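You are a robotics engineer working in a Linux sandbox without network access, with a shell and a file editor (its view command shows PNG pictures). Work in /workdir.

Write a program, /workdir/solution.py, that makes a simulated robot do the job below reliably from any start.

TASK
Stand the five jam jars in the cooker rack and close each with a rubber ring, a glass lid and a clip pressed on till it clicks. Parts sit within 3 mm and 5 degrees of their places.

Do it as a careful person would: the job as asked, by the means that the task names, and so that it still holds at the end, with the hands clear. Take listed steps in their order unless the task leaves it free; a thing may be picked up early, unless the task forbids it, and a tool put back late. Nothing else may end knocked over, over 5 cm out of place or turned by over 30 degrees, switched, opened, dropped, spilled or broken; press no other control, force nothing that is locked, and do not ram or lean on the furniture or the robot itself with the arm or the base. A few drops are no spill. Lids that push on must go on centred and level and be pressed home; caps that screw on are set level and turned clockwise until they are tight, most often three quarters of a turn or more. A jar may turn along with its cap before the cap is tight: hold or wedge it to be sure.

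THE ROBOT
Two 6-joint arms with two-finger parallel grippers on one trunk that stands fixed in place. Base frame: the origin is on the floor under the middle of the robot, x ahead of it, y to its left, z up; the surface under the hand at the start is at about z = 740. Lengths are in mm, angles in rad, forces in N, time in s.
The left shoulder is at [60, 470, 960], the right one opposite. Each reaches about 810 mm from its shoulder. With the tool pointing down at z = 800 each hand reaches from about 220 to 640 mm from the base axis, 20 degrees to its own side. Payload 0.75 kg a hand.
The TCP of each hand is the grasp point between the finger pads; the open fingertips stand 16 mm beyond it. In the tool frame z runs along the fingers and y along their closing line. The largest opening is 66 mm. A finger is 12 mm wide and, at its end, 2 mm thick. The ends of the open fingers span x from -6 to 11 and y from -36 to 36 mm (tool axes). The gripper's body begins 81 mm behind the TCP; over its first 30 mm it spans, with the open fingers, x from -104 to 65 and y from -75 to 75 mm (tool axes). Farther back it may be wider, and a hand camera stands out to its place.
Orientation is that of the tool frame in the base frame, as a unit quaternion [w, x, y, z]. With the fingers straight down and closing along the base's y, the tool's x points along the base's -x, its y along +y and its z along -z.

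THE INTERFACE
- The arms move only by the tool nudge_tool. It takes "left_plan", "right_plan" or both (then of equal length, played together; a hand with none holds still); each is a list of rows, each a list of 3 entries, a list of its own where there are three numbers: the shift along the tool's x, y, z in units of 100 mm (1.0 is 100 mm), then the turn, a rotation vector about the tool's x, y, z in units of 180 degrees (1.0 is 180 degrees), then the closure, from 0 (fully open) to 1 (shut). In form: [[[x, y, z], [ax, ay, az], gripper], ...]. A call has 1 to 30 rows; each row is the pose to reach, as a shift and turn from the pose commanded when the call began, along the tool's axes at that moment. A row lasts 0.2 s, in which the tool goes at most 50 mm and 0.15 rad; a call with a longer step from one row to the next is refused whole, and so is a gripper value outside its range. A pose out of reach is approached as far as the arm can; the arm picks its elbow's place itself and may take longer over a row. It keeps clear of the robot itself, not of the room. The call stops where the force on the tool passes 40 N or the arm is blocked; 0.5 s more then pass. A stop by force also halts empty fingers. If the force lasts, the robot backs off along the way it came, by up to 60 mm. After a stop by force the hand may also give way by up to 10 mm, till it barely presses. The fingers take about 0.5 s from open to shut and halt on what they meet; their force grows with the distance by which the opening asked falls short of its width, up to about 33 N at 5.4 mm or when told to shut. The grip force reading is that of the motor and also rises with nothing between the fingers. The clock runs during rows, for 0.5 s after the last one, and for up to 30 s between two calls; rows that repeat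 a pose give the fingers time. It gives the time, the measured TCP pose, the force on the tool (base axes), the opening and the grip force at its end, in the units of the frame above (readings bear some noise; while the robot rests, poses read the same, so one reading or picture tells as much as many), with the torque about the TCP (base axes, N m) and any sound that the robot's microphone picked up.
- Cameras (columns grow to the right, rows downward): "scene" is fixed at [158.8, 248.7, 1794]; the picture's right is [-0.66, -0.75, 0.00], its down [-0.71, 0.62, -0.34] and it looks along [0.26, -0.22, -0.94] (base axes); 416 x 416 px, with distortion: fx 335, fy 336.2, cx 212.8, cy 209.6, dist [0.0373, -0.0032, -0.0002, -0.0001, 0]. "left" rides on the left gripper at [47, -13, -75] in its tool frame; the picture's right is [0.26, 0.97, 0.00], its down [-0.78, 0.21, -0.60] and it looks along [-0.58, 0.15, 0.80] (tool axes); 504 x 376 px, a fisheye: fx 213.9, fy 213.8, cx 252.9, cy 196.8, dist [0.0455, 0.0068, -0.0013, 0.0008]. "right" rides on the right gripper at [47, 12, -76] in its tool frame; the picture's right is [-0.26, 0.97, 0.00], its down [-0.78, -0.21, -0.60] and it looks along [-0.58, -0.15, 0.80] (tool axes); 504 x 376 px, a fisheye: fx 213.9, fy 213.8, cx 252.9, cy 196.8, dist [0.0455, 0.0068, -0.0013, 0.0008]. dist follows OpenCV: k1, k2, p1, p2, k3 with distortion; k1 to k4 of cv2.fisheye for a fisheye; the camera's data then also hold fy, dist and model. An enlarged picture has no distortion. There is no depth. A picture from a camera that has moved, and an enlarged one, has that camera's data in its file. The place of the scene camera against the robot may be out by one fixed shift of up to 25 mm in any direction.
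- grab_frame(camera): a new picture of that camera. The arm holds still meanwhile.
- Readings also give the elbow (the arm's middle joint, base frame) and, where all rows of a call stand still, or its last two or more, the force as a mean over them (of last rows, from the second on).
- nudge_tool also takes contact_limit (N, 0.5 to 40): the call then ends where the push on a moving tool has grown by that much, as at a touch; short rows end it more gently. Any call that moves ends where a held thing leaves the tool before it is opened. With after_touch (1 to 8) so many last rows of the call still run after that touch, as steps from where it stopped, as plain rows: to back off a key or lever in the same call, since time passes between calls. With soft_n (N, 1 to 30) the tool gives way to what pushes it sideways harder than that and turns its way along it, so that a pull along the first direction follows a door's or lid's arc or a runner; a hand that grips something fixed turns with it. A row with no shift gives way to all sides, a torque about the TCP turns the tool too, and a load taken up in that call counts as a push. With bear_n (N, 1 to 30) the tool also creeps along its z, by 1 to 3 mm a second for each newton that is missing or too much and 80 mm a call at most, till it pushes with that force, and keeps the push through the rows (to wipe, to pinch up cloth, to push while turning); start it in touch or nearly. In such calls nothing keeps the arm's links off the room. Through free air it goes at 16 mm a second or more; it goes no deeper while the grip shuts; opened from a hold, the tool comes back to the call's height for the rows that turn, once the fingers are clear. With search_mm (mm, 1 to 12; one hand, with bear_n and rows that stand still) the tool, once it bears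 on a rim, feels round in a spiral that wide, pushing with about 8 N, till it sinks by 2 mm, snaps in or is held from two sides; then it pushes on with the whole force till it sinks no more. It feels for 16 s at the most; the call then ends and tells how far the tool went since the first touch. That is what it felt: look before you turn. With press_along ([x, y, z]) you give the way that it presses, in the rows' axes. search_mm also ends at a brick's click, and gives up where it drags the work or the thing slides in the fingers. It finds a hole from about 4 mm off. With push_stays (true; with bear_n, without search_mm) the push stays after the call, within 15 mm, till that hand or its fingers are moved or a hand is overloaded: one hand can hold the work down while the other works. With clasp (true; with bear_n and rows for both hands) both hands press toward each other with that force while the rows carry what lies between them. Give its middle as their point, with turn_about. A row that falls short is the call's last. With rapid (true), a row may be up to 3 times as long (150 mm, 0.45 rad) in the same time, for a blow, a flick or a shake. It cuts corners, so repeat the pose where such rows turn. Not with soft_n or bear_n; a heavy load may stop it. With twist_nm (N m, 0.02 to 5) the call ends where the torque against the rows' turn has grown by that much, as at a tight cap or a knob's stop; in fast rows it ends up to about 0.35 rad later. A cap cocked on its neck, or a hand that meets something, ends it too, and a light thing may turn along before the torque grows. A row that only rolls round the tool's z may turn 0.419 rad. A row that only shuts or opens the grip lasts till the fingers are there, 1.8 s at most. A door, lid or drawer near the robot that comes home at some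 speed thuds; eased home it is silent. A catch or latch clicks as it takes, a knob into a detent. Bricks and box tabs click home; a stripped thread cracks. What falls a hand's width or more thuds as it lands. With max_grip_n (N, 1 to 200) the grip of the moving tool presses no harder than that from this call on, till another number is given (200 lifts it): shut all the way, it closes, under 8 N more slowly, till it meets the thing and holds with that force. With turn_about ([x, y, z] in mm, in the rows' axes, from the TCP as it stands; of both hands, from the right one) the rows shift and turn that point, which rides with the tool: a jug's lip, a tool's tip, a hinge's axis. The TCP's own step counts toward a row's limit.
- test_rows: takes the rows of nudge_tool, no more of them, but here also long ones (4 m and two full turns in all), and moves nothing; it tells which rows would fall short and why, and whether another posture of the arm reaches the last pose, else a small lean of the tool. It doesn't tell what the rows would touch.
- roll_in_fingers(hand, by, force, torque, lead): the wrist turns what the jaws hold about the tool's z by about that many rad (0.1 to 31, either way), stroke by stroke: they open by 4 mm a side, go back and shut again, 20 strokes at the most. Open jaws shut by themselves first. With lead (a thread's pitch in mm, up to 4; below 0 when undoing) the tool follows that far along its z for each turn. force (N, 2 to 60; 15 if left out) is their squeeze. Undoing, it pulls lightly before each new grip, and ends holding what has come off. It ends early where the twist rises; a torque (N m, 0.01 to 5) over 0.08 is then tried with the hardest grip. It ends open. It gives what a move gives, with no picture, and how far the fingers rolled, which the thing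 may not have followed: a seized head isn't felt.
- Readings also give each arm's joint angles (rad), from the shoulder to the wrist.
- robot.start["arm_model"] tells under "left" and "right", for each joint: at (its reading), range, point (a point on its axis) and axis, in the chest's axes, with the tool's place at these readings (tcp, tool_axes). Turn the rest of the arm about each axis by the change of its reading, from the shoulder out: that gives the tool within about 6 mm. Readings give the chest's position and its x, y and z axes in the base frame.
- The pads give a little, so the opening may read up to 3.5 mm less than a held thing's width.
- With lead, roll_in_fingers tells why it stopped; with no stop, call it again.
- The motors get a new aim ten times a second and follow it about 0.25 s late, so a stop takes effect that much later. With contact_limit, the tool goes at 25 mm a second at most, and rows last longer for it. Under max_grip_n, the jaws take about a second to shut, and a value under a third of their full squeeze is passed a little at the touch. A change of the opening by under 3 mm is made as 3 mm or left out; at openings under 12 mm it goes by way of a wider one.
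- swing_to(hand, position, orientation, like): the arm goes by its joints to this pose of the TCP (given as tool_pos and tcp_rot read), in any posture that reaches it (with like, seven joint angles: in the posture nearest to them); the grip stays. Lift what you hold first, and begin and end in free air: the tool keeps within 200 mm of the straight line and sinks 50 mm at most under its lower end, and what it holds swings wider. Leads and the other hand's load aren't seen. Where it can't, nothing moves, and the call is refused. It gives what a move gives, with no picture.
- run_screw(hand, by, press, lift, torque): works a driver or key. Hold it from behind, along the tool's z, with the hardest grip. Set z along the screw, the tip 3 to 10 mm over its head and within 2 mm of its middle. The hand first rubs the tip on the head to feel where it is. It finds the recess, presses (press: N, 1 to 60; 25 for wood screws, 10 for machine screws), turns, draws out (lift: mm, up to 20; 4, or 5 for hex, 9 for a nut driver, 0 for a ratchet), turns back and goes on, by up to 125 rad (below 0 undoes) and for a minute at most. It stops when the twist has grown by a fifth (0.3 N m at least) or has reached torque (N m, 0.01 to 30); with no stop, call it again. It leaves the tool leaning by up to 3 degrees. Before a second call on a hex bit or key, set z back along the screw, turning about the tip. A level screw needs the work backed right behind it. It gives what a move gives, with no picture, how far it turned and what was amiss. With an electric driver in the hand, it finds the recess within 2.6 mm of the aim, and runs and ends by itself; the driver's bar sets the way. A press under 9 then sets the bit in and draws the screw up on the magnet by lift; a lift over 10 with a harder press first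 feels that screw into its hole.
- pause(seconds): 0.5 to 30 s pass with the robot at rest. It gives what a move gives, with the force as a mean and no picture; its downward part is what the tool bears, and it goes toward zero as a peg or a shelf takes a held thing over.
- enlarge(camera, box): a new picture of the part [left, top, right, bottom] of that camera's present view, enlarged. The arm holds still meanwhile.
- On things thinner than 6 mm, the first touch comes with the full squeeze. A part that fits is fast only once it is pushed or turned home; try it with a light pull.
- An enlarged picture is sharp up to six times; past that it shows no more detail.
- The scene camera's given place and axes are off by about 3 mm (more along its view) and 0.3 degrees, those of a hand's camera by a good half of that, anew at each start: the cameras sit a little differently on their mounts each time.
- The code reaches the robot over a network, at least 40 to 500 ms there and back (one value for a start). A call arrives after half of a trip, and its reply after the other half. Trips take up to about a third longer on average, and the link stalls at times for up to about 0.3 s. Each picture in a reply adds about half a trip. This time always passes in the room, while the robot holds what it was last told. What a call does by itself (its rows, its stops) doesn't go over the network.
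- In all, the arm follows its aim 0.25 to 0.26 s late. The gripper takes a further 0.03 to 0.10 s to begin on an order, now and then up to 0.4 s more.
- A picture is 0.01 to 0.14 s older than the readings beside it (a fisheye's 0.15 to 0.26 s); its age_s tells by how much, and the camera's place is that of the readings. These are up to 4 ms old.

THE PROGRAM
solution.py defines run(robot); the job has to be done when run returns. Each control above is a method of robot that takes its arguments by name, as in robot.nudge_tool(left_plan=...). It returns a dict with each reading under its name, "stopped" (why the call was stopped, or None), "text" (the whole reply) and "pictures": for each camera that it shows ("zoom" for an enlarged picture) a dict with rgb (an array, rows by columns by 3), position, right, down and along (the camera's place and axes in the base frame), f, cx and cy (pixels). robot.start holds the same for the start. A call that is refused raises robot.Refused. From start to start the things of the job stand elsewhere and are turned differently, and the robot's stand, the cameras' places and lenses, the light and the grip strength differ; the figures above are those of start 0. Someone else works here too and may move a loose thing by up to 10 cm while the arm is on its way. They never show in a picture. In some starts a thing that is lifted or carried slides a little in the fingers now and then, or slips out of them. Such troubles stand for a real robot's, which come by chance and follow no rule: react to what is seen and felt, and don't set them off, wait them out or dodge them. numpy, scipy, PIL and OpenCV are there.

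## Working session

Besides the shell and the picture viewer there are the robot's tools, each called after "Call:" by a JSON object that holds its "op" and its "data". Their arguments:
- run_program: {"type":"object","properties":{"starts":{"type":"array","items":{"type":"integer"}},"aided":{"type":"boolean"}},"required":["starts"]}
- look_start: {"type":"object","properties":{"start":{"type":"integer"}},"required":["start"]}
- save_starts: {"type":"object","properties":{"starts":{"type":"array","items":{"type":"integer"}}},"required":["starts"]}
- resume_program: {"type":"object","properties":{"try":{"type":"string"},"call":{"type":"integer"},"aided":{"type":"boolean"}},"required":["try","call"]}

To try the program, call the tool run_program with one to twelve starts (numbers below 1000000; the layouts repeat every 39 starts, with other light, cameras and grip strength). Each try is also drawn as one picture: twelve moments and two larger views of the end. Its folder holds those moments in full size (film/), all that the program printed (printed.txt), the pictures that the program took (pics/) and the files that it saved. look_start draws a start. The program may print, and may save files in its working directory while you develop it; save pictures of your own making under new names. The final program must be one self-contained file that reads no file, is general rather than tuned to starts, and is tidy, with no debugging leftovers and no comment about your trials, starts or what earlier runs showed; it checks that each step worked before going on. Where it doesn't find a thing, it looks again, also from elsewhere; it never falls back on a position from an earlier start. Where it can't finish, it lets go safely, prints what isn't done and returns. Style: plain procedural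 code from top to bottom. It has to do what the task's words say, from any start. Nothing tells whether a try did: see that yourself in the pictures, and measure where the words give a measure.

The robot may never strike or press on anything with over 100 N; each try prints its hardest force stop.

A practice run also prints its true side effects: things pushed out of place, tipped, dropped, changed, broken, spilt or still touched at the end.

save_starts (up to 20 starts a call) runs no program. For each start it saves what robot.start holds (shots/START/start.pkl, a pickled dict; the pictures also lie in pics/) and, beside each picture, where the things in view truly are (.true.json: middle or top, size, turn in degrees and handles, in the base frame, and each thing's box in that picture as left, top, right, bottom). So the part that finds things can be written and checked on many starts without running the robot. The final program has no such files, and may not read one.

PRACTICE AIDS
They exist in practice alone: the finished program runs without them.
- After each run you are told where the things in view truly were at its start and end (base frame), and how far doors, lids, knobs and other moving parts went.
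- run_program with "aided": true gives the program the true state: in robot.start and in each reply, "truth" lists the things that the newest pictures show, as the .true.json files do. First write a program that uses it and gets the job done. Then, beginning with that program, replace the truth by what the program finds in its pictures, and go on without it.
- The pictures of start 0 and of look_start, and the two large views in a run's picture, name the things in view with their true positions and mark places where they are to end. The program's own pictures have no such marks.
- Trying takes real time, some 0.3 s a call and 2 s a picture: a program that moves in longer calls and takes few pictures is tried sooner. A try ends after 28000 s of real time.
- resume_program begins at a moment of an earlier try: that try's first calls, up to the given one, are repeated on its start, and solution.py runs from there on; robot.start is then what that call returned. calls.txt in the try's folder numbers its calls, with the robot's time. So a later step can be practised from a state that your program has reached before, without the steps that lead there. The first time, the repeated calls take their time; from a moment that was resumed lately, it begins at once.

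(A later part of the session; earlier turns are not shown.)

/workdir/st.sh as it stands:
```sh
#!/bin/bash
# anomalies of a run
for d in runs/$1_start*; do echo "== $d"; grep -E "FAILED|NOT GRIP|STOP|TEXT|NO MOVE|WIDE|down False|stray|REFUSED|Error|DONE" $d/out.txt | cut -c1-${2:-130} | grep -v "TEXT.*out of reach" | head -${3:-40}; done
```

Call:
{"op": "run_program", "data": {"starts": [53,56,47,57,58,50,39,40,41,42,43,44]}}

```text
start 53: the program ran to its end; ended at 1148 s after 800 calls; force stops 0; side effects: none; picture: runs/029_start53/film.png
truly, at the start (base frame, mm): cooker rack middle [470.0, -30.0, 761.0], turned -90.0 degrees; jam jar middle [694.0, 210.0, 773.0], turned 96.0 degrees; rubber ring middle [593.0, -240.0, 761.0], turned -64.0 degrees; glass lid middle [316.0, -361.0, 745.0], turned -162.0 degrees; jam jar middle [591.0, 414.0, 773.0], turned 96.0 degrees; rubber ring middle [602.0, -321.0, 761.0], turned -119.0 degrees; glass lid middle [429.0, -259.0, 745.0], turned -91.0 degrees; jam jar middle [395.0, 334.0, 773.0], turned 144.0 degrees; rubber ring middle [611.0, -410.0, 761.0], turned -79.0 degrees; glass lid middle [427.0, -386.0, 745.0], turned -86.0 degrees; jam jar middle [566.0, 244.0, 773.0], turned 176.0 degrees; rubber ring middle [519.0, -292.0, 761.0], turned -44.0 degrees; glass lid middle [316.0, -453.0, 745.0], turned 78.0 degrees; jam jar middle [408.0, 236.0, 773.0], turned 43.0 degrees; rubber ring middle [527.0, -374.0, 761.0], turned -99.0 degrees; glass lid middle [319.0, -222.0, 745.0], turned 147.0 degrees
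truly, at the end (base frame, mm): cooker rack middle [470.0, -30.0, 761.0], turned -90.0 degrees; jam jar middle [411.0, 14.0, 781.0], turned 82.0 degrees; rubber ring middle [494.0, 37.0, 809.0], turned -35.0 degrees; glass lid middle [495.0, -104.0, 816.0], turned 78.0 degrees; jam jar middle [495.0, 40.0, 781.0], turned 64.0 degrees; rubber ring middle [545.0, -31.0, 809.0], turned -78.0 degrees; glass lid middle [496.0, 39.0, 816.0], turned 180.0 degrees; jam jar middle [494.0, -104.0, 781.0], turned -150.0 degrees; glass lid middle [411.0, 14.0, 816.0], turned 50.0 degrees; jam jar middle [410.0, -76.0, 781.0], turned 161.0 degrees; rubber ring middle [496.0, -108.0, 809.0], turned 22.0 degrees; glass lid middle [411.0, -77.0, 816.0], turned -14.0 degrees; jam jar middle [549.0, -30.0, 781.0], turned 118.0 degrees; rubber ring middle [407.0, 14.0, 809.0], turned -78.0 degrees; glass lid middle [548.0, -30.0, 816.0], turned 58.0 degrees; jar clip middle [494.0, -104.0, 815.0], turned 55.0 degrees

start 56: the program ran to its end; ended at 1470 s after 841 calls; force stops 0; side effects: none; picture: runs/029_start56/film.png
truly, at the start (base frame, mm): cooker rack middle [445.0, -93.0, 761.0], turned -94.0 degrees; jam jar middle [410.0, 311.0, 773.0], turned -129.0 degrees; rubber ring middle [534.0, -315.0, 761.0], turned -72.0 degrees; glass lid middle [257.0, -259.0, 745.0], turned 104.0 degrees; jam jar middle [619.0, 230.0, 773.0], turned 23.0 degrees; rubber ring middle [532.0, -398.0, 761.0], turned -127.0 degrees; glass lid middle [250.0, -150.0, 745.0], turned -84.0 degrees; jam jar middle [305.0, 282.0, 773.0], turned 68.0 degrees; rubber ring middle [527.0, -486.0, 761.0], turned -87.0 degrees; glass lid middle [346.0, -389.0, 745.0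], turned -3.0 degrees; jam jar middle [500.0, 428.0, 773.0], turned -155.0 degrees; rubber ring middle [454.0, -357.0, 761.0], turned -52.0 degrees; glass lid middle [247.0, -355.0, 745.0], turned -16.0 degrees; jam jar middle [424.0, 141.0, 773.0], turned -120.0 degrees; rubber ring middle [450.0, -439.0, 761.0], turned -107.0 degrees; glass lid middle [294.0, -473.0, 745.0], turned -142.0 degrees
truly, at the end (base frame, mm): cooker rack middle [447.0, -95.0, 761.0], turned -95.0 degrees; jam jar middle [477.0, -25.0, 781.0], turned -38.0 degrees; rubber ring middle [476.0, -29.0, 809.0], turned -20.0 degrees; glass lid middle [391.0, -46.0, 816.0], turned -106.0 degrees; jam jar middle [384.0, -133.0, 781.0], turned 1.0 degrees; rubber ring middle [525.0, -105.0, 809.0], turned 15.0 degrees; glass lid middle [385.0, -133.0, 816.0], turned 155.0 degrees; jam jar middle [391.0, -47.0, 781.0], turned 159.0 degrees; rubber ring middle [380.0, -133.0, 809.0], turned -90.0 degrees; glass lid middle [477.0, -25.0, 816.0], turned 148.0 degrees; jam jar middle [524.0, -101.0, 781.0], turned 158.0 degrees; rubber ring middle [468.0, -169.0, 809.0], turned 41.0 degrees; glass lid middle [465.0, -166.0, 816.0], turned -165.0 degrees; jam jar middle [465.0, -166.0, 781.0], turned -76.0 degrees; rubber ring middle [387.0, -46.0, 809.0], turned -92.0 degrees; glass lid middle [524.0, -101.0, 816.0], turned 174.0 degrees

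start 47: the program ran to its end; ended at 1351 s after 962 calls; force stops 0; side effects: none; picture: runs/029_start47/film.png
truly, at the start (base frame, mm): cooker rack middle [543.0, -19.0, 761.0], turned -96.0 degrees; jam jar middle [770.0, 285.0, 773.0], turned -126.0 degrees; rubber ring middle [647.0, -231.0, 761.0], turned -71.0 degrees; glass lid middle [352.0, -22.0, 745.0], turned 11.0 degrees; jam jar middle [534.0, 172.0, 773.0], turned -47.0 degrees; rubber ring middle [647.0, -313.0, 761.0], turned -126.0 degrees; glass lid middle [473.0, -234.0, 745.0], turned 111.0 degrees; jam jar middle [669.0, 210.0, 773.0], turned -92.0 degrees; rubber ring middle [646.0, -402.0, 761.0], turned -86.0 degrees; glass lid middle [465.0, -358.0, 745.0], turned -89.0 degrees; jam jar middle [637.0, 312.0, 773.0], turned 171.0 degrees; rubber ring middle [569.0, -274.0, 761.0], turned -51.0 degrees; glass lid middle [372.0, -283.0, 745.0], turned -41.0 degrees; jam jar middle [313.0, 66.0, 773.0], turned -53.0 degrees; rubber ring middle [567.0, -357.0, 761.0], turned -106.0 degrees; glass lid middle [374.0, -421.0, 745.0], turned -130.0 degrees
truly, at the end (base frame, mm): cooker rack middle [543.0, -19.0, 761.0], turned -96.0 degrees; jam jar middle [487.0, 30.0, 781.0], turned -126.0 degrees; rubber ring middle [616.0, -29.0, 809.0], turned -90.0 degrees; glass lid middle [576.0, 49.0, 816.0], turned -5.0 degrees; jam jar middle [576.0, 49.0, 781.0], turned -18.0 degrees; rubber ring middle [476.0, -58.0, 809.0], turned -74.0 degrees; glass lid middle [562.0, -93.0, 816.0], turned 171.0 degrees; jam jar middle [479.0, -57.0, 781.0], turned -122.0 degrees; rubber ring middle [562.0, -97.0, 809.0], turned 4.0 degrees; glass lid middle [488.0, 29.0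, 816.0], turned 61.0 degrees; jam jar middle [619.0, -29.0, 781.0], turned -158.0 degrees; glass lid middle [619.0, -29.0, 816.0], turned 79.0 degrees; jam jar middle [561.0, -93.0, 781.0], turned -96.0 degrees; rubber ring middle [574.0, 45.0, 809.0], turned -29.0 degrees; glass lid middle [480.0, -57.0, 816.0], turned 5.0 degrees; jar clip middle [561.0, -93.0, 815.0], turned -178.0 degrees

start 57: the program ran to its end; ended at 1576 s after 996 calls; force stops 0; side effects: none; picture: runs/029_start57/film.png
truly, at the start (base frame, mm): cooker rack middle [495.0, 8.0, 761.0], turned -85.0 degrees; jam jar middle [661.0, 467.0, 773.0], turned -18.0 degrees; rubber ring middle [589.0, -180.0, 761.0], turned -70.0 degrees; glass lid middle [299.0, -141.0, 745.0], turned -45.0 degrees; jam jar middle [610.0, 215.0, 773.0], turned -80.0 degrees; rubber ring middle [590.0, -263.0, 761.0], turned -125.0 degrees; glass lid middle [417.0, -209.0, 745.0], turned -156.0 degrees; jam jar middle [353.0, 243.0, 773.0], turned 123.0 degrees; rubber ring middle [589.0, -351.0, 761.0], turned -85.0 degrees; glass lid middle [712.0, -254.0, 745.0], turned 11.0 degrees; jam jar middle [314.0, 122.0, 773.0], turned -65.0 degrees; rubber ring middle [511.0, -225.0, 761.0], turned -50.0 degrees; glass lid middle [378.0, -356.0, 745.0], turned 29.0 degrees; jam jar middle [484.0, 244.0, 773.0], turned 79.0 degrees; rubber ring middle [510.0, -307.0, 761.0], turned -105.0 degrees; glass lid middle [312.0, -233.0, 745.0], turned -28.0 degrees
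truly, at the end (base frame, mm): cooker rack middle [495.0, 8.0, 761.0], turned -85.0 degrees; jam jar middle [573.0, 14.0, 781.0], turned -94.0 degrees; rubber ring middle [430.0, 44.0, 809.0], turned -63.0 degrees; glass lid middle [515.0, 81.0, 816.0], turned 30.0 degrees; jam jar middle [440.0, -43.0, 781.0], turned -110.0 degrees; rubber ring middle [570.0, 12.0, 809.0], turned -69.0 degrees; glass lid middle [432.0, 46.0, 816.0], turned 130.0 degrees; jam jar middle [432.0, 46.0, 781.0], turned 48.0 degrees; glass lid middle [440.0, -43.0, 816.0], turned 10.0 degrees; jam jar middle [528.0, -63.0, 781.0], turned -95.0 degrees; rubber ring middle [527.0, -67.0, 809.0], turned -19.0 degrees; glass lid middle [574.0, 14.0, 816.0], turned -46.0 degrees; jam jar middle [514.0, 81.0, 781.0], turned 37.0 degrees; rubber ring middle [512.0, 78.0, 809.0], turned -32.0 degrees; glass lid middle [528.0, -63.0, 816.0], turned -148.0 degrees; jar clip middle [573.0, 14.0, 815.0], turned 72.0 degrees

start 58: the program ran to its end; ended at 1092 s after 749 calls; force stops 0; side effects: none; picture: runs/029_start58/film.png
truly, at the start (base frame, mm): cooker rack middle [459.0, -35.0, 761.0], turned 0.0 degrees; jam jar middle [576.0, 318.0, 773.0], turned -105.0 degrees; rubber ring middle [593.0, -207.0, 761.0], turned -70.0 degrees; glass lid middle [428.0, -214.0, 745.0], turned -90.0 degrees; jam jar middle [592.0, 151.0, 773.0], turned 6.0 degrees; rubber ring middle [593.0, -289.0, 761.0], turned -125.0 degrees; glass lid middle [347.0, -285.0, 745.0], turned -91.0 degrees; jam jar middle [476.0, 292.0, 773.0], turned 126.0 degrees; rubber ring middle [593.0, -378.0, 761.0], turned -85.0 degrees; glass lid middle [707.0, -386.0, 745.0], turned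 133.0 degrees; jam jar middle [298.0, 236.0, 773.0], turned -88.0 degrees; rubber ring middle [514.0, -251.0, 761.0], turned -50.0 degrees; glass lid middle [318.0, -200.0, 745.0], turned 159.0 degrees; jam jar middle [297.0, 152.0, 773.0], turned 95.0 degrees; rubber ring middle [514.0, -334.0, 761.0], turned -105.0 degrees; glass lid middle [337.0, -405.0, 745.0], turned -12.0 degrees
truly, at the end (base frame, mm): cooker rack middle [459.0, -35.0, 761.0], turned 0.0 degrees; jam jar middle [460.0, 40.0, 781.0], turned -123.0 degrees; rubber ring middle [533.0, -15.0, 809.0], turned -17.0 degrees; glass lid middle [534.0, -12.0, 816.0], turned 179.0 degrees; jam jar middle [534.0, -12.0, 781.0], turned -55.0 degrees; rubber ring middle [505.0, -99.0, 809.0], turned -6.0 degrees; glass lid middle [461.0, 40.0, 816.0], turned 162.0 degrees; jam jar middle [416.0, -99.0, 781.0], turned -147.0 degrees; rubber ring middle [416.0, -104.0, 809.0], turned -3.0 degrees; glass lid middle [417.0, -99.0, 816.0], turned -91.0 degrees; jam jar middle [389.0, -14.0, 781.0], turned -31.0 degrees; rubber ring middle [385.0, -16.0, 809.0], turned -68.0 degrees; glass lid middle [505.0, -96.0, 816.0], turned 54.0 degrees; jam jar middle [505.0, -96.0, 781.0], turned 85.0 degrees; rubber ring middle [458.0, 37.0, 809.0], turned -34.0 degrees; glass lid middle [389.0, -14.0, 816.0], turned -57.0 degrees

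start 50: the program ran to its end; ended at 1482 s after 812 calls; force stops 0; side effects: none; picture: runs/029_start50/film.png
truly, at the start (base frame, mm): cooker rack middle [540.0, -2.0, 761.0], turned -88.0 degrees; jam jar middle [583.0, 411.0, 773.0], turned 17.0 degrees; rubber ring middle [615.0, -186.0, 761.0], turned -69.0 degrees; glass lid middle [353.0, -9.0, 745.0], turned 65.0 degrees; jam jar middle [582.0, 309.0, 773.0], turned -19.0 degrees; rubber ring middle [617.0, -268.0, 761.0], turned -124.0 degrees; glass lid middle [433.0, -176.0, 745.0], turned -94.0 degrees; jam jar middle [622.0, 192.0, 773.0], turned 131.0 degrees; rubber ring middle [617.0, -357.0, 761.0], turned -84.0 degrees; glass lid middle [338.0, -227.0, 745.0], turned -62.0 degrees; jam jar middle [482.0, 429.0, 773.0], turned -25.0 degrees; rubber ring middle [537.0, -231.0, 761.0], turned -49.0 degrees; glass lid middle [374.0, -361.0, 745.0], turned -59.0 degrees; jam jar middle [417.0, 264.0, 773.0], turned 117.0 degrees; rubber ring middle [538.0, -314.0, 761.0], turned -104.0 degrees; glass lid middle [288.0, -104.0, 745.0], turned 77.0 degrees
truly, at the end (base frame, mm): cooker rack middle [540.0, -2.0, 761.0], turned -88.0 degrees; jam jar middle [567.0, -73.0, 781.0], turned -29.0 degrees; rubber ring middle [476.0, 40.0, 809.0], turned -62.0 degrees; glass lid middle [564.0, 71.0, 816.0], turned 78.0 degrees; jam jar middle [564.0, 70.0, 781.0], turned -33.0 degrees; rubber ring middle [616.0, -2.0, 809.0], turned -65.0 degrees; glass lid middle [480.0, 42.0, 816.0], turned -169.0 degrees; jam jar middle [481.0, -46.0, 781.0], turned 100.0 degrees; glass lid middle [568.0, -72.0, 816.0], turned -167.0 degrees; jam jar middle [480.0, 41.0, 781.0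], turned -100.0 degrees; rubber ring middle [568.0, -77.0, 809.0], turned -2.0 degrees; glass lid middle [481.0, -46.0, 816.0], turned -133.0 degrees; jam jar middle [618.0, 0.0, 781.0], turned -18.0 degrees; rubber ring middle [562.0, 68.0, 809.0], turned -19.0 degrees; glass lid middle [619.0, 0.0, 816.0], turned 135.0 degrees; jar clip middle [481.0, -46.0, 815.0], turned 87.0 degrees

start 39: the program ran to its end; ended at 1294 s after 823 calls; force stops 0; side effects: none; picture: runs/029_start39/film.png
truly, at the start (base frame, mm): cooker rack middle [490.0, -32.0, 761.0], turned -98.0 degrees; jam jar middle [759.0, 385.0, 773.0], turned 24.0 degrees; rubber ring middle [592.0, -232.0, 761.0], turned -72.0 degrees; glass lid middle [424.0, -220.0, 745.0], turned -96.0 degrees; jam jar middle [630.0, 169.0, 773.0], turned 22.0 degrees; rubber ring middle [590.0, -315.0, 761.0], turned -127.0 degrees; glass lid middle [335.0, -422.0, 745.0], turned 117.0 degrees; jam jar middle [666.0, 344.0, 773.0], turned -50.0 degrees; rubber ring middle [586.0, -403.0, 761.0], turned -87.0 degrees; glass lid middle [685.0, -357.0, 745.0], turned -168.0 degrees; jam jar middle [454.0, 409.0, 773.0], turned -92.0 degrees; rubber ring middle [512.0, -274.0, 761.0], turned -52.0 degrees; glass lid middle [328.0, -246.0, 745.0], turned -140.0 degrees; jam jar middle [439.0, 215.0, 773.0], turned -105.0 degrees; rubber ring middle [509.0, -356.0, 761.0], turned -107.0 degrees; glass lid middle [378.0, -335.0, 745.0], turned -93.0 degrees
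truly, at the end (base frame, mm): cooker rack middle [490.0, -32.0, 761.0], turned -98.0 degrees; jam jar middle [436.0, 19.0, 781.0], turned 7.0 degrees; rubber ring middle [523.0, 34.0, 809.0], turned -30.0 degrees; glass lid middle [437.0, 18.0, 816.0], turned -157.0 degrees; jam jar middle [425.0, -66.0, 781.0], turned -9.0 degrees; rubber ring middle [433.0, 18.0, 809.0], turned -80.0 degrees; glass lid middle [425.0, -66.0, 816.0], turned 28.0 degrees; jam jar middle [525.0, 37.0, 781.0], turned -79.0 degrees; rubber ring middle [421.0, -67.0, 809.0], turned -75.0 degrees; glass lid middle [525.0, 38.0, 816.0], turned -118.0 degrees; jam jar middle [505.0, -108.0, 781.0], turned 118.0 degrees; rubber ring middle [506.0, -111.0, 809.0], turned 15.0 degrees; glass lid middle [567.0, -44.0, 816.0], turned 130.0 degrees; jam jar middle [566.0, -45.0, 781.0], turned 150.0 degrees; rubber ring middle [563.0, -45.0, 809.0], turned -73.0 degrees; glass lid middle [505.0, -107.0, 816.0], turned 13.0 degrees

start 40: the program ran to its end; ended at 1304 s after 810 calls; force stops 0; side effects: none; picture: runs/029_start40/film.png
truly, at the start (base frame, mm): cooker rack middle [514.0, -61.0, 761.0], turned 180.0 degrees; jam jar middle [466.0, 303.0, 773.0], turned 131.0 degrees; rubber ring middle [587.0, -242.0, 761.0], turned -66.0 degrees; glass lid middle [377.0, -224.0, 745.0], turned -100.0 degrees; jam jar middle [553.0, 202.0, 773.0], turned -1.0 degrees; rubber ring middle [593.0, -324.0, 761.0], turned -121.0 degrees; glass lid middle [428.0, -300.0, 745.0], turned -90.0 degrees; jam jar middle [538.0, 426.0, 773.0], turned 166.0 degrees; rubber ring middle [599.0, -413.0, 761.0], turned -81.0 degrees; glass lid middle [400.0, -421.0,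 745.0], turned -74.0 degrees; jam jar middle [324.0, 123.0, 773.0], turned 61.0 degrees; rubber ring middle [512.0, -292.0, 761.0], turned -46.0 degrees; glass lid middle [271.0, -198.0, 745.0], turned 56.0 degrees; jam jar middle [368.0, 249.0, 773.0], turned 90.0 degrees; rubber ring middle [517.0, -374.0, 761.0], turned -101.0 degrees; glass lid middle [311.0, -433.0, 745.0], turned -8.0 degrees
truly, at the end (base frame, mm): cooker rack middle [514.0, -61.0, 761.0], turned 180.0 degrees; jam jar middle [443.0, -86.0, 781.0], turned -9.0 degrees; rubber ring middle [438.0, -87.0, 809.0], turned -69.0 degrees; glass lid middle [561.0, -3.0, 816.0], turned 155.0 degrees; jam jar middle [516.0, -136.0, 781.0], turned -16.0 degrees; rubber ring middle [558.0, -6.0, 809.0], turned -28.0 degrees; glass lid middle [471.0, 0.0, 816.0], turned 2.0 degrees; jam jar middle [471.0, 0.0, 781.0], turned 88.0 degrees; rubber ring middle [587.0, -87.0, 809.0], turned -44.0 degrees; glass lid middle [517.0, -137.0, 816.0], turned 167.0 degrees; jam jar middle [589.0, -84.0, 781.0], turned 30.0 degrees; rubber ring middle [517.0, -140.0, 809.0], turned 2.0 degrees; glass lid middle [589.0, -84.0, 816.0], turned -49.0 degrees; jam jar middle [560.0, -2.0, 781.0], turned -30.0 degrees; rubber ring middle [469.0, -4.0, 809.0], turned -18.0 degrees; glass lid middle [443.0, -85.0, 816.0], turned -113.0 degrees

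start 41: the program ran to its end; ended at 1227 s after 842 calls; force stops 0; side effects: none; picture: runs/029_start41/film.png
truly, at the start (base frame, mm): cooker rack middle [516.0, 38.0, 761.0], turned -94.0 degrees; jam jar middle [330.0, 211.0, 773.0], turned 106.0 degrees; rubber ring middle [571.0, -211.0, 761.0], turned -71.0 degrees; glass lid middle [305.0, 40.0, 745.0], turned 139.0 degrees; jam jar middle [462.0, 489.0, 773.0], turned -172.0 degrees; rubber ring middle [571.0, -293.0, 761.0], turned -126.0 degrees; glass lid middle [388.0, -186.0, 745.0], turned 83.0 degrees; jam jar middle [560.0, 451.0, 773.0], turned 30.0 degrees; rubber ring middle [569.0, -382.0, 761.0], turned -86.0 degrees; glass lid middle [310.0, -388.0, 745.0], turned 131.0 degrees; jam jar middle [420.0, 290.0, 773.0], turned 50.0 degrees; rubber ring middle [493.0, -254.0, 761.0], turned -51.0 degrees; glass lid middle [301.0, -131.0, 745.0], turned 46.0 degrees; jam jar middle [571.0, 280.0, 773.0], turned -44.0 degrees; rubber ring middle [491.0, -337.0, 761.0], turned -106.0 degrees; glass lid middle [322.0, -292.0, 745.0], turned 149.0 degrees
truly, at the end (base frame, mm): cooker rack middle [516.0, 38.0, 761.0], turned -94.0 degrees; jam jar middle [460.0, 86.0, 781.0], turned 175.0 degrees; rubber ring middle [547.0, 112.0, 809.0], turned 170.0 degrees; glass lid middle [547.0, 107.0, 816.0], turned -130.0 degrees; jam jar middle [534.0, -35.0, 781.0], turned -125.0 degrees; rubber ring middle [590.0, 28.0, 809.0], turned -44.0 degrees; glass lid middle [460.0, 85.0, 816.0], turned -141.0 degrees; jam jar middle [454.0, -1.0, 781.0], turned -18.0 degrees; rubber ring middle [534.0, -38.0, 809.0], turned -14.0 degrees; glass lid middle [455.0, -1.0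, 816.0], turned -93.0 degrees; jam jar middle [546.0, 108.0, 781.0], turned 84.0 degrees; rubber ring middle [451.0, -3.0, 809.0], turned -52.0 degrees; glass lid middle [593.0, 31.0, 816.0], turned 76.0 degrees; jam jar middle [593.0, 31.0, 781.0], turned -118.0 degrees; rubber ring middle [457.0, 83.0, 809.0], turned -48.0 degrees; glass lid middle [534.0, -35.0, 816.0], turned -89.0 degrees

start 42: the program ran to its end; ended at 1693 s after 1129 calls; force stops 0; side effects: none; picture: runs/029_start42/film.png
truly, at the start (base frame, mm): cooker rack middle [556.0, 98.0, 761.0], turned -106.0 degrees; jam jar middle [786.0, 409.0, 773.0], turned -129.0 degrees; rubber ring middle [643.0, -162.0, 761.0], turned -70.0 degrees; glass lid middle [463.0, -112.0, 745.0], turned -94.0 degrees; jam jar middle [626.0, 313.0, 773.0], turned -119.0 degrees; rubber ring middle [644.0, -244.0, 761.0], turned -125.0 degrees; glass lid middle [445.0, -209.0, 745.0], turned -86.0 degrees; jam jar middle [517.0, 352.0, 773.0], turned -72.0 degrees; rubber ring middle [644.0, -333.0, 761.0], turned -85.0 degrees; glass lid middle [381.0, -349.0, 745.0], turned -156.0 degrees; jam jar middle [655.0, 420.0, 773.0], turned 164.0 degrees; rubber ring middle [565.0, -206.0, 761.0], turned -50.0 degrees; glass lid middle [361.0, 1.0, 745.0], turned -152.0 degrees; jam jar middle [325.0, 260.0, 773.0], turned 141.0 degrees; rubber ring middle [565.0, -289.0, 761.0], turned -105.0 degrees; glass lid middle [364.0, -161.0, 745.0], turned 100.0 degrees
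truly, at the end (base frame, mm): cooker rack middle [556.0, 98.0, 761.0], turned -106.0 degrees; jam jar middle [509.0, 155.0, 781.0], turned -167.0 degrees; rubber ring middle [628.0, 78.0, 809.0], turned -115.0 degrees; glass lid middle [509.0, 154.0, 816.0], turned -4.0 degrees; jam jar middle [562.0, 21.0, 781.0], turned -165.0 degrees; rubber ring middle [507.0, 158.0, 809.0], turned -145.0 degrees; glass lid middle [562.0, 21.0, 816.0], turned 19.0 degrees; jam jar middle [632.0, 76.0, 781.0], turned 168.0 degrees; glass lid middle [488.0, 71.0, 816.0], turned -21.0 degrees; jam jar middle [601.0, 160.0, 781.0], turned 120.0 degrees; rubber ring middle [558.0, 19.0, 809.0], turned -61.0 degrees; glass lid middle [601.0, 159.0, 816.0], turned -136.0 degrees; jam jar middle [488.0, 72.0, 781.0], turned 68.0 degrees; glass lid middle [632.0, 76.0, 816.0], turned 132.0 degrees; jar clip middle [761.0, 420.0, 760.0], turned 17.0 degrees; jar clip middle [601.0, 160.0, 815.0], turned 1.0 degrees
Not done: the place near x 470, y 82 lacks its clip.

start 43: the program ran to its end; ended at 1557 s after 1123 calls; force stops 0; side effects: none; picture: runs/029_start43/film.png
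truly, at the start (base frame, mm): cooker rack middle [421.0, -34.0, 761.0], turned -91.0 degrees; jam jar middle [532.0, 322.0, 773.0], turned -83.0 degrees; rubber ring middle [547.0, -236.0, 761.0], turned -78.0 degrees; glass lid middle [337.0, -213.0, 745.0], turned -17.0 degrees; jam jar middle [377.0, 153.0, 773.0], turned 150.0 degrees; rubber ring middle [535.0, -318.0, 761.0], turned -133.0 degrees; glass lid middle [340.0, -374.0, 745.0], turned 145.0 degrees; jam jar middle [707.0, 208.0, 773.0], turned -93.0 degrees; rubber ring middle [522.0, -405.0, 761.0], turned -93.0 degrees; glass lid middle [244.0, -325.0, 745.0], turned 100.0 degrees; jam jar middle [446.0, 311.0, 773.0], turned 64.0 degrees; rubber ring middle [463.0, -269.0, 761.0], turned -58.0 degrees; glass lid middle [231.0, -50.0, 745.0], turned -28.0 degrees; jam jar middle [648.0, 327.0, 773.0], turned -87.0 degrees; rubber ring middle [450.0, -350.0, 761.0], turned -113.0 degrees; glass lid middle [254.0, -176.0, 745.0], turned -9.0 degrees
truly, at the end (base frame, mm): cooker rack middle [421.0, -34.0, 761.0], turned -91.0 degrees; jam jar middle [557.0, 31.0, 766.0], turned -146.0 degrees; rubber ring middle [495.0, -37.0, 809.0], turned -85.0 degrees; glass lid middle [499.0, -37.0, 816.0], turned 73.0 degrees; jam jar middle [499.0, -37.0, 781.0], turned -6.0 degrees; rubber ring middle [445.0, 37.0, 809.0], turned -54.0 degrees; glass lid middle [448.0, 39.0, 816.0], turned -68.0 degrees; jam jar middle [448.0, 39.0, 781.0], turned -73.0 degrees; rubber ring middle [522.0, -405.0, 761.0], turned -93.0 degrees; glass lid middle [359.0, -78.0, 816.0], turned -80.0 degrees; jam jar middle [359.0, -78.0, 781.0], turned -42.0 degrees; rubber ring middle [355.0, -77.0, 809.0], turned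 -104.0 degrees; glass lid middle [231.0, -50.0, 745.0], turned -28.0 degrees; jam jar middle [445.0, -107.0, 781.0], turned 165.0 degrees; rubber ring middle [448.0, -110.0, 809.0], turned 33.0 degrees; glass lid middle [446.0, -107.0, 816.0], turned -159.0 degrees
Not done: the place near x 354, y 4 lacks its jar, ring, lid, clip.

start 44: the program ran to its end; ended at 1259 s after 845 calls; force stops 0; side effects: none; picture: runs/029_start44/film.png
truly, at the start (base frame, mm): cooker rack middle [492.0, -68.0, 761.0], turned -94.0 degrees; jam jar middle [526.0, 172.0, 773.0], turned 116.0 degrees; rubber ring middle [594.0, -294.0, 761.0], turned -70.0 degrees; glass lid middle [428.0, -264.0, 745.0], turned -90.0 degrees; jam jar middle [698.0, 369.0, 773.0], turned -19.0 degrees; rubber ring middle [594.0, -377.0, 761.0], turned -125.0 degrees; glass lid middle [306.0, -128.0, 745.0], turned 84.0 degrees; jam jar middle [689.0, 156.0, 773.0], turned 17.0 degrees; rubber ring middle [593.0, -465.0, 761.0], turned -85.0 degrees; glass lid middle [412.0, -454.0, 745.0], turned 58.0 degrees; jam jar middle [386.0, 336.0, 773.0], turned 22.0 degrees; rubber ring middle [515.0, -338.0, 761.0], turned -50.0 degrees; glass lid middle [323.0, -273.0, 745.0], turned -101.0 degrees; jam jar middle [560.0, 296.0, 773.0], turned 77.0 degrees; rubber ring middle [514.0, -421.0, 761.0], turned -105.0 degrees; glass lid middle [407.0, -363.0, 745.0], turned -74.0 degrees
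truly, at the end (base frame, mm): cooker rack middle [492.0, -68.0, 761.0], turned -94.0 degrees; jam jar middle [512.0, -140.0, 781.0], turned 40.0 degrees; rubber ring middle [520.0, -4.0, 809.0], turned -31.0 degrees; glass lid middle [437.0, -19.0, 816.0], turned 46.0 degrees; jam jar middle [429.0, -108.0, 781.0], turned -65.0 degrees; rubber ring middle [564.0, -74.0, 809.0], turned -88.0 degrees; glass lid middle [522.0, 0.0, 816.0], turned 115.0 degrees; jam jar middle [436.0, -18.0, 781.0], turned 32.0 degrees; rubber ring middle [425.0, -108.0, 809.0], turned -92.0 degrees; glass lid middle [513.0, -140.0, 816.0], turned -166.0 degrees; jam jar middle [522.0, 0.0, 781.0], turned 112.0 degrees; rubber ring middle [511.0, -143.0, 809.0], turned -16.0 degrees; glass lid middle [429.0, -108.0, 816.0], turned 2.0 degrees; jam jar middle [569.0, -74.0, 781.0], turned 76.0 degrees; rubber ring middle [432.0, -19.0, 809.0], turned -90.0 degrees; glass lid middle [568.0, -73.0, 816.0], turned 75.0 degrees
```

```bash
cd /workdir; ./st.sh 029 130 25
```

```text
== runs/029_start39
[823] DONE [4, 4, 4, 4, 4]
== runs/029_start40
[749] SWING REFUSED [ 0.7  0.6  1.3  1.   0.8 -1.5]
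[809] DONE [4, 4, 4, 4, 4]
== runs/029_start41
[794] SWING REFUSED [ 0.3  0.4  1.8  0.6  1.5 -2.5]
[841] DONE [4, 4, 4, 4, 4]
== runs/029_start42
[180]   HELD WIDE jar 0.83 [-1.2  0.9 -5. ] deg [0.8 0.8 0.6]
[259] SWING REFUSED [ 0.4  0.4  1.8 -1.6 -0.5  1.2]
[375] STOP stopped in row 6 (left hand): the held thing left the tool; the commanded pose is now the measured one
[375] PUT FAILED 0.0
[381] stray 0.97 [473.4  81.7 812.6]
[433] STOP stopped in row 5 (right hand): the held thing left the tool; the commanded pose is now the measured one
[433] PUT FAILED 0.0
[439] stray 0.97 [ 611.3 -322.2  760.6]
[638] NOT GRIPPED [ 1.6 -4.1  7. ] F [ 0.2 -1.1  1.1]
[921] STOP stopped in row 4 (left hand): the held thing left the tool; the commanded pose is now the measured one
[921] PUT FAILED 0.0
[1126] NO MOVE clip []
[1126] NO MOVE clip []
[1128] DONE [4, 4, 4, 3, 4]
== runs/029_start43
[211] STOP stopped (left hand): the held thing left the tool; the commanded pose is now the measured one
[211] TEXT heard: thud
[211] PUT FAILED 0.0
[783]   HELD WIDE clip 0.71 [-0.6  0.2 -2.5] deg [-1.7 -5.2  0.3]
[1123] DONE [4, 4, 0, 4, 4]
== runs/029_start44
[845] DONE [4, 4, 4, 4, 4]
== runs/029_start47
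[321] NOT GRIPPED [2.6 2.1 4.2] F [ 2.4  1.  -2.1]
[328] stray 0.95 [ 637.1 -325.6  753.8]
[939] SWING REFUSED [ 1.   0.6  1.5 -1.   0.8  1.6]
[961] DONE [4, 4, 4, 4, 4]
== runs/029_start50
[812] DONE [4, 4, 4, 4, 4]
== runs/029_start53
[688] SWING REFUSED [ 1.   0.3  1.8 -0.5  1.3  2.2]
[799] DONE [4, 4, 4, 4, 4]
== runs/029_start56
[174] SWING REFUSED [ 0.4  0.2  1.7 -0.3  0.1  0.1]
[184] down False miss [ 2.6 -2.2 17.7] F [-3.8  2.9  2.5] 54.7
[814] SWING REFUSED [1.  0.3 1.8 1.  0.1 0.7]
[816] SWING REFUSED [ 1.   0.2  2.2  1.4 -0.4 -1. ]
[838] DONE [4, 4, 4, 4, 4]
== runs/029_start57
[143] stray 0.0 None
[148] stray 0.0 None
[151] stray 0.28 [733.7 -72.7 718.7]
[156] stray 0.0 None
[159] stray 0.0 None
[162] stray 0.57 [888.6  68.4 719.9]
[165] stray 0.16 [729.2 127.5 828.3]
[170] stray 0.6 [839.1  30.4 682.1]
[173] stray 0.12 [ 634.2 -224.1  779. ]
[176] stray 0.27 [ 587.8 -195.8  781. ]
[179] stray 0.25 [ 569.8 -191.3  787.2]
[182] stray 0.0 None
[185] stray 0.34 [ 585.5 -220.8  807.8]
[196] stray 0.0 None
[199] stray 0.0 None
[202] stray 0.0 None
[207] stray 0.09 [ 642.6 -335.   708.8]
[212] stray 0.0 None
[215] stray 0.0 None
[218] stray 0.0 None
[221] stray 0.0 None
[224] stray 0.0 None
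[227] stray 0.0 None
[232] stray 0.15 [ 467.2 -164.8  836.5]
[235] stray 0.31 [ 590.6 -190.6  762.1]
== runs/029_start58
[749] DONE [4, 4, 4, 4, 4]
```

```bash
cd /workdir && awk -F'[][]' '$2>=185 && $2<=260' runs/029_start43/out.txt | cut -c1-200; echo; awk -F'[][]' '($2>=355 && $2<=445) || ($2>=890 && $2<=960)' runs/029_start42/out.txt | cut -c1-200
```

```text
[187]   held jar 0.83 [ 0.3 -0.5 -2. ] deg [-0.5 -0.1  0.2]
[187]   under socket 0.61 [-0.6 -0.5  0. ] deg [0. 0. 0.]
[193] down True miss [ 0.9 -0.9  1.2] F [-1.   0.4  1.3] 54.8
[196]   sight jar 0.8 [ 1.1 -1.3  0.1] deg [0. 0. 0.]
[196] MOVE jar left 20 66 0.17 [542.1 305.3 740. ] -> [347.6 -84.8 748. ] seat
[201]   sight jar 0.78 [-0.2  0.  -0.1] deg [0. 0. 0.]
[208] grip jar 54.8 miss [ 1.2 -0.5 -0. ] F [-0.3 -0.2  2.8] 12.41
[211] STOP stopped (left hand): the held thing left the tool; the commanded pose is now the measured one
[211] TEXT heard: thud
[211] PUT FAILED 0.0
[220] rack seen [-0.1  0.4  0. ] 0.05
[220] MOVE jar left 20 66 0.23 [455.8 298.9 740. ] -> [347.6 -84.8 748. ] seat
[226]   sight jar 0.8 [ 0.3 -0.3 -0.2] deg [0. 0. 0.]
[232] grip jar 54.8 miss [ 0.6  0.5 -0. ] F [ 0.5 -0.9  4.2] 12.58
[240]   held jar 0.87 [-0.9  1.3  0.2] deg [0.5 0.3 0.7]
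[240]   under socket 0.76 [-0.3  0.1  0. ] deg [0. 0. 0.]
[248] down True miss [ 1.3 -0.3  1.8] F [ 1.   0.2 -0.7] 54.8
[251]   sight jar 0.81 [ 1.6 -0.7 -0.1] deg [0. 0. 0.]
[251] MOVE jar left 20 66 0.56 [670.1 204.6 740. ] -> [440.5  25.9 748. ] seat
[256]   sight jar 0.56 [ 23.1 -15.1   1.5] deg [0. 0. 0.]

[356] down True miss [0.2 0.1 1.5] F [-1.4 -0.8  2.6] 12.2
[360]   sight ring 1.05 [ 1.  -0.4 -0.1] deg [0. 0. 0.]
[360]    cover 0.95 tilt 0.0
[360] MOVE ring left 32 32 1.75 [469.1  84.9 807.9] -> [612.4  86.7 808. ] seat
[367]   sight ring 1.04 [-0.2 -0.4  0.3] deg [0. 0. 0.]
[367]    cover 0.94 tilt 0.0
[374] grip ring 11.0 miss [-0.1 -1.5  1. ] F [-0.2 -1.3  1.7] 12.54
[375] STOP stopped in row 6 (left hand): the held thing left the tool; the commanded pose is now the measured one
[375] PUT FAILED 0.0
[381] stray 0.97 [473.4  81.7 812.6]
[387]   sight ring 1.02 [ 2.2 -1.4 -5.6] deg [0. 0. 0.]
[387]    cover 0.97 tilt 0.0
[390] rack seen [-0.1 -0.   0. ] 0.06
[390] MOVE ring left 32 32 2.18 [475.6  80.3 807. ] -> [612.4  86.7 808. ] seat
[394]   sight ring 1.0 [-2.4  1.3  5.7] deg [5.3 9.  0. ]
[394]    cover 0.87 tilt 10.47
[400] grip ring 11.8 miss [-0.4  0.3 -1. ] F [-5.2  6.9  0.5] 12.79
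[406]   held ring 0.9 [-0.7  0.5 -0.3] deg [-0.1 -0.5 -0.1]
[406]   under jar 0.92 [ 0.1 -0.1  0. ] deg [0. 0. 0.]
[412] down True miss [ 1.3 -1.   2.4] F [ 2.6 -0.9  4.1] 11.8
[416]   sight ring 1.05 [ 0.2 -0.9  0.1] deg [0. 0. 0.]
[416]    cover 0.96 tilt 0.0
[416] MOVE ring right 32 32 5.01 [ 625.7 -322.2  760. ] -> [466.4  82.3 808. ] seat
[423]   sight ring 1.05 [ 0.6 -0.   0.2] deg [0. 0. 0.]
[423]    cover 0.83 tilt 0.0
[431] grip ring 12.2 miss [1.7 1.3 1. ] F [-3.3 -1.1  1.1] 13.57
[433] STOP stopped in row 5 (right hand): the held thing left the tool; the commanded pose is now the measured one
[433] PUT FAILED 0.0
[439] stray 0.97 [ 611.3 -322.2  760.6]
[445]   sight ring 1.02 [-1.9  0.3  1.3] deg [0. 0. 0.]
[445]    cover 0.97 tilt 0.0
[897] down True miss [-0.4 -0.6  2.8] F [-3.3  1.7  4.2] 61.2
[902] press 22 F [-1.7  1.4 19.9] moved [ 0.8  0.7 -1.8] 0.35 ['heard: snap']
[906]   left clip 0.9 [0.1 0.5 0.7] deg [-0.6  0.1 -0. ]
[906] MOVE clip left 48 17 9.17 [763.1 520.6 740. ] -> [330. 280. 740.] relay
[913]   sight clip 0.94 [-0.1 -0.  -0.3] deg [0.  0.  0.2]
[919] grip clip 1.1 miss [1.1 0.3 0.2] F [-4.8 -0.2  2.1] 13.29
[921] STOP stopped in row 4 (left hand): the held thing left the tool; the commanded pose is now the measured one
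[921] PUT FAILED 0.0
[930] rack seen [ 0.4 -0.2  0. ] 0.32
```

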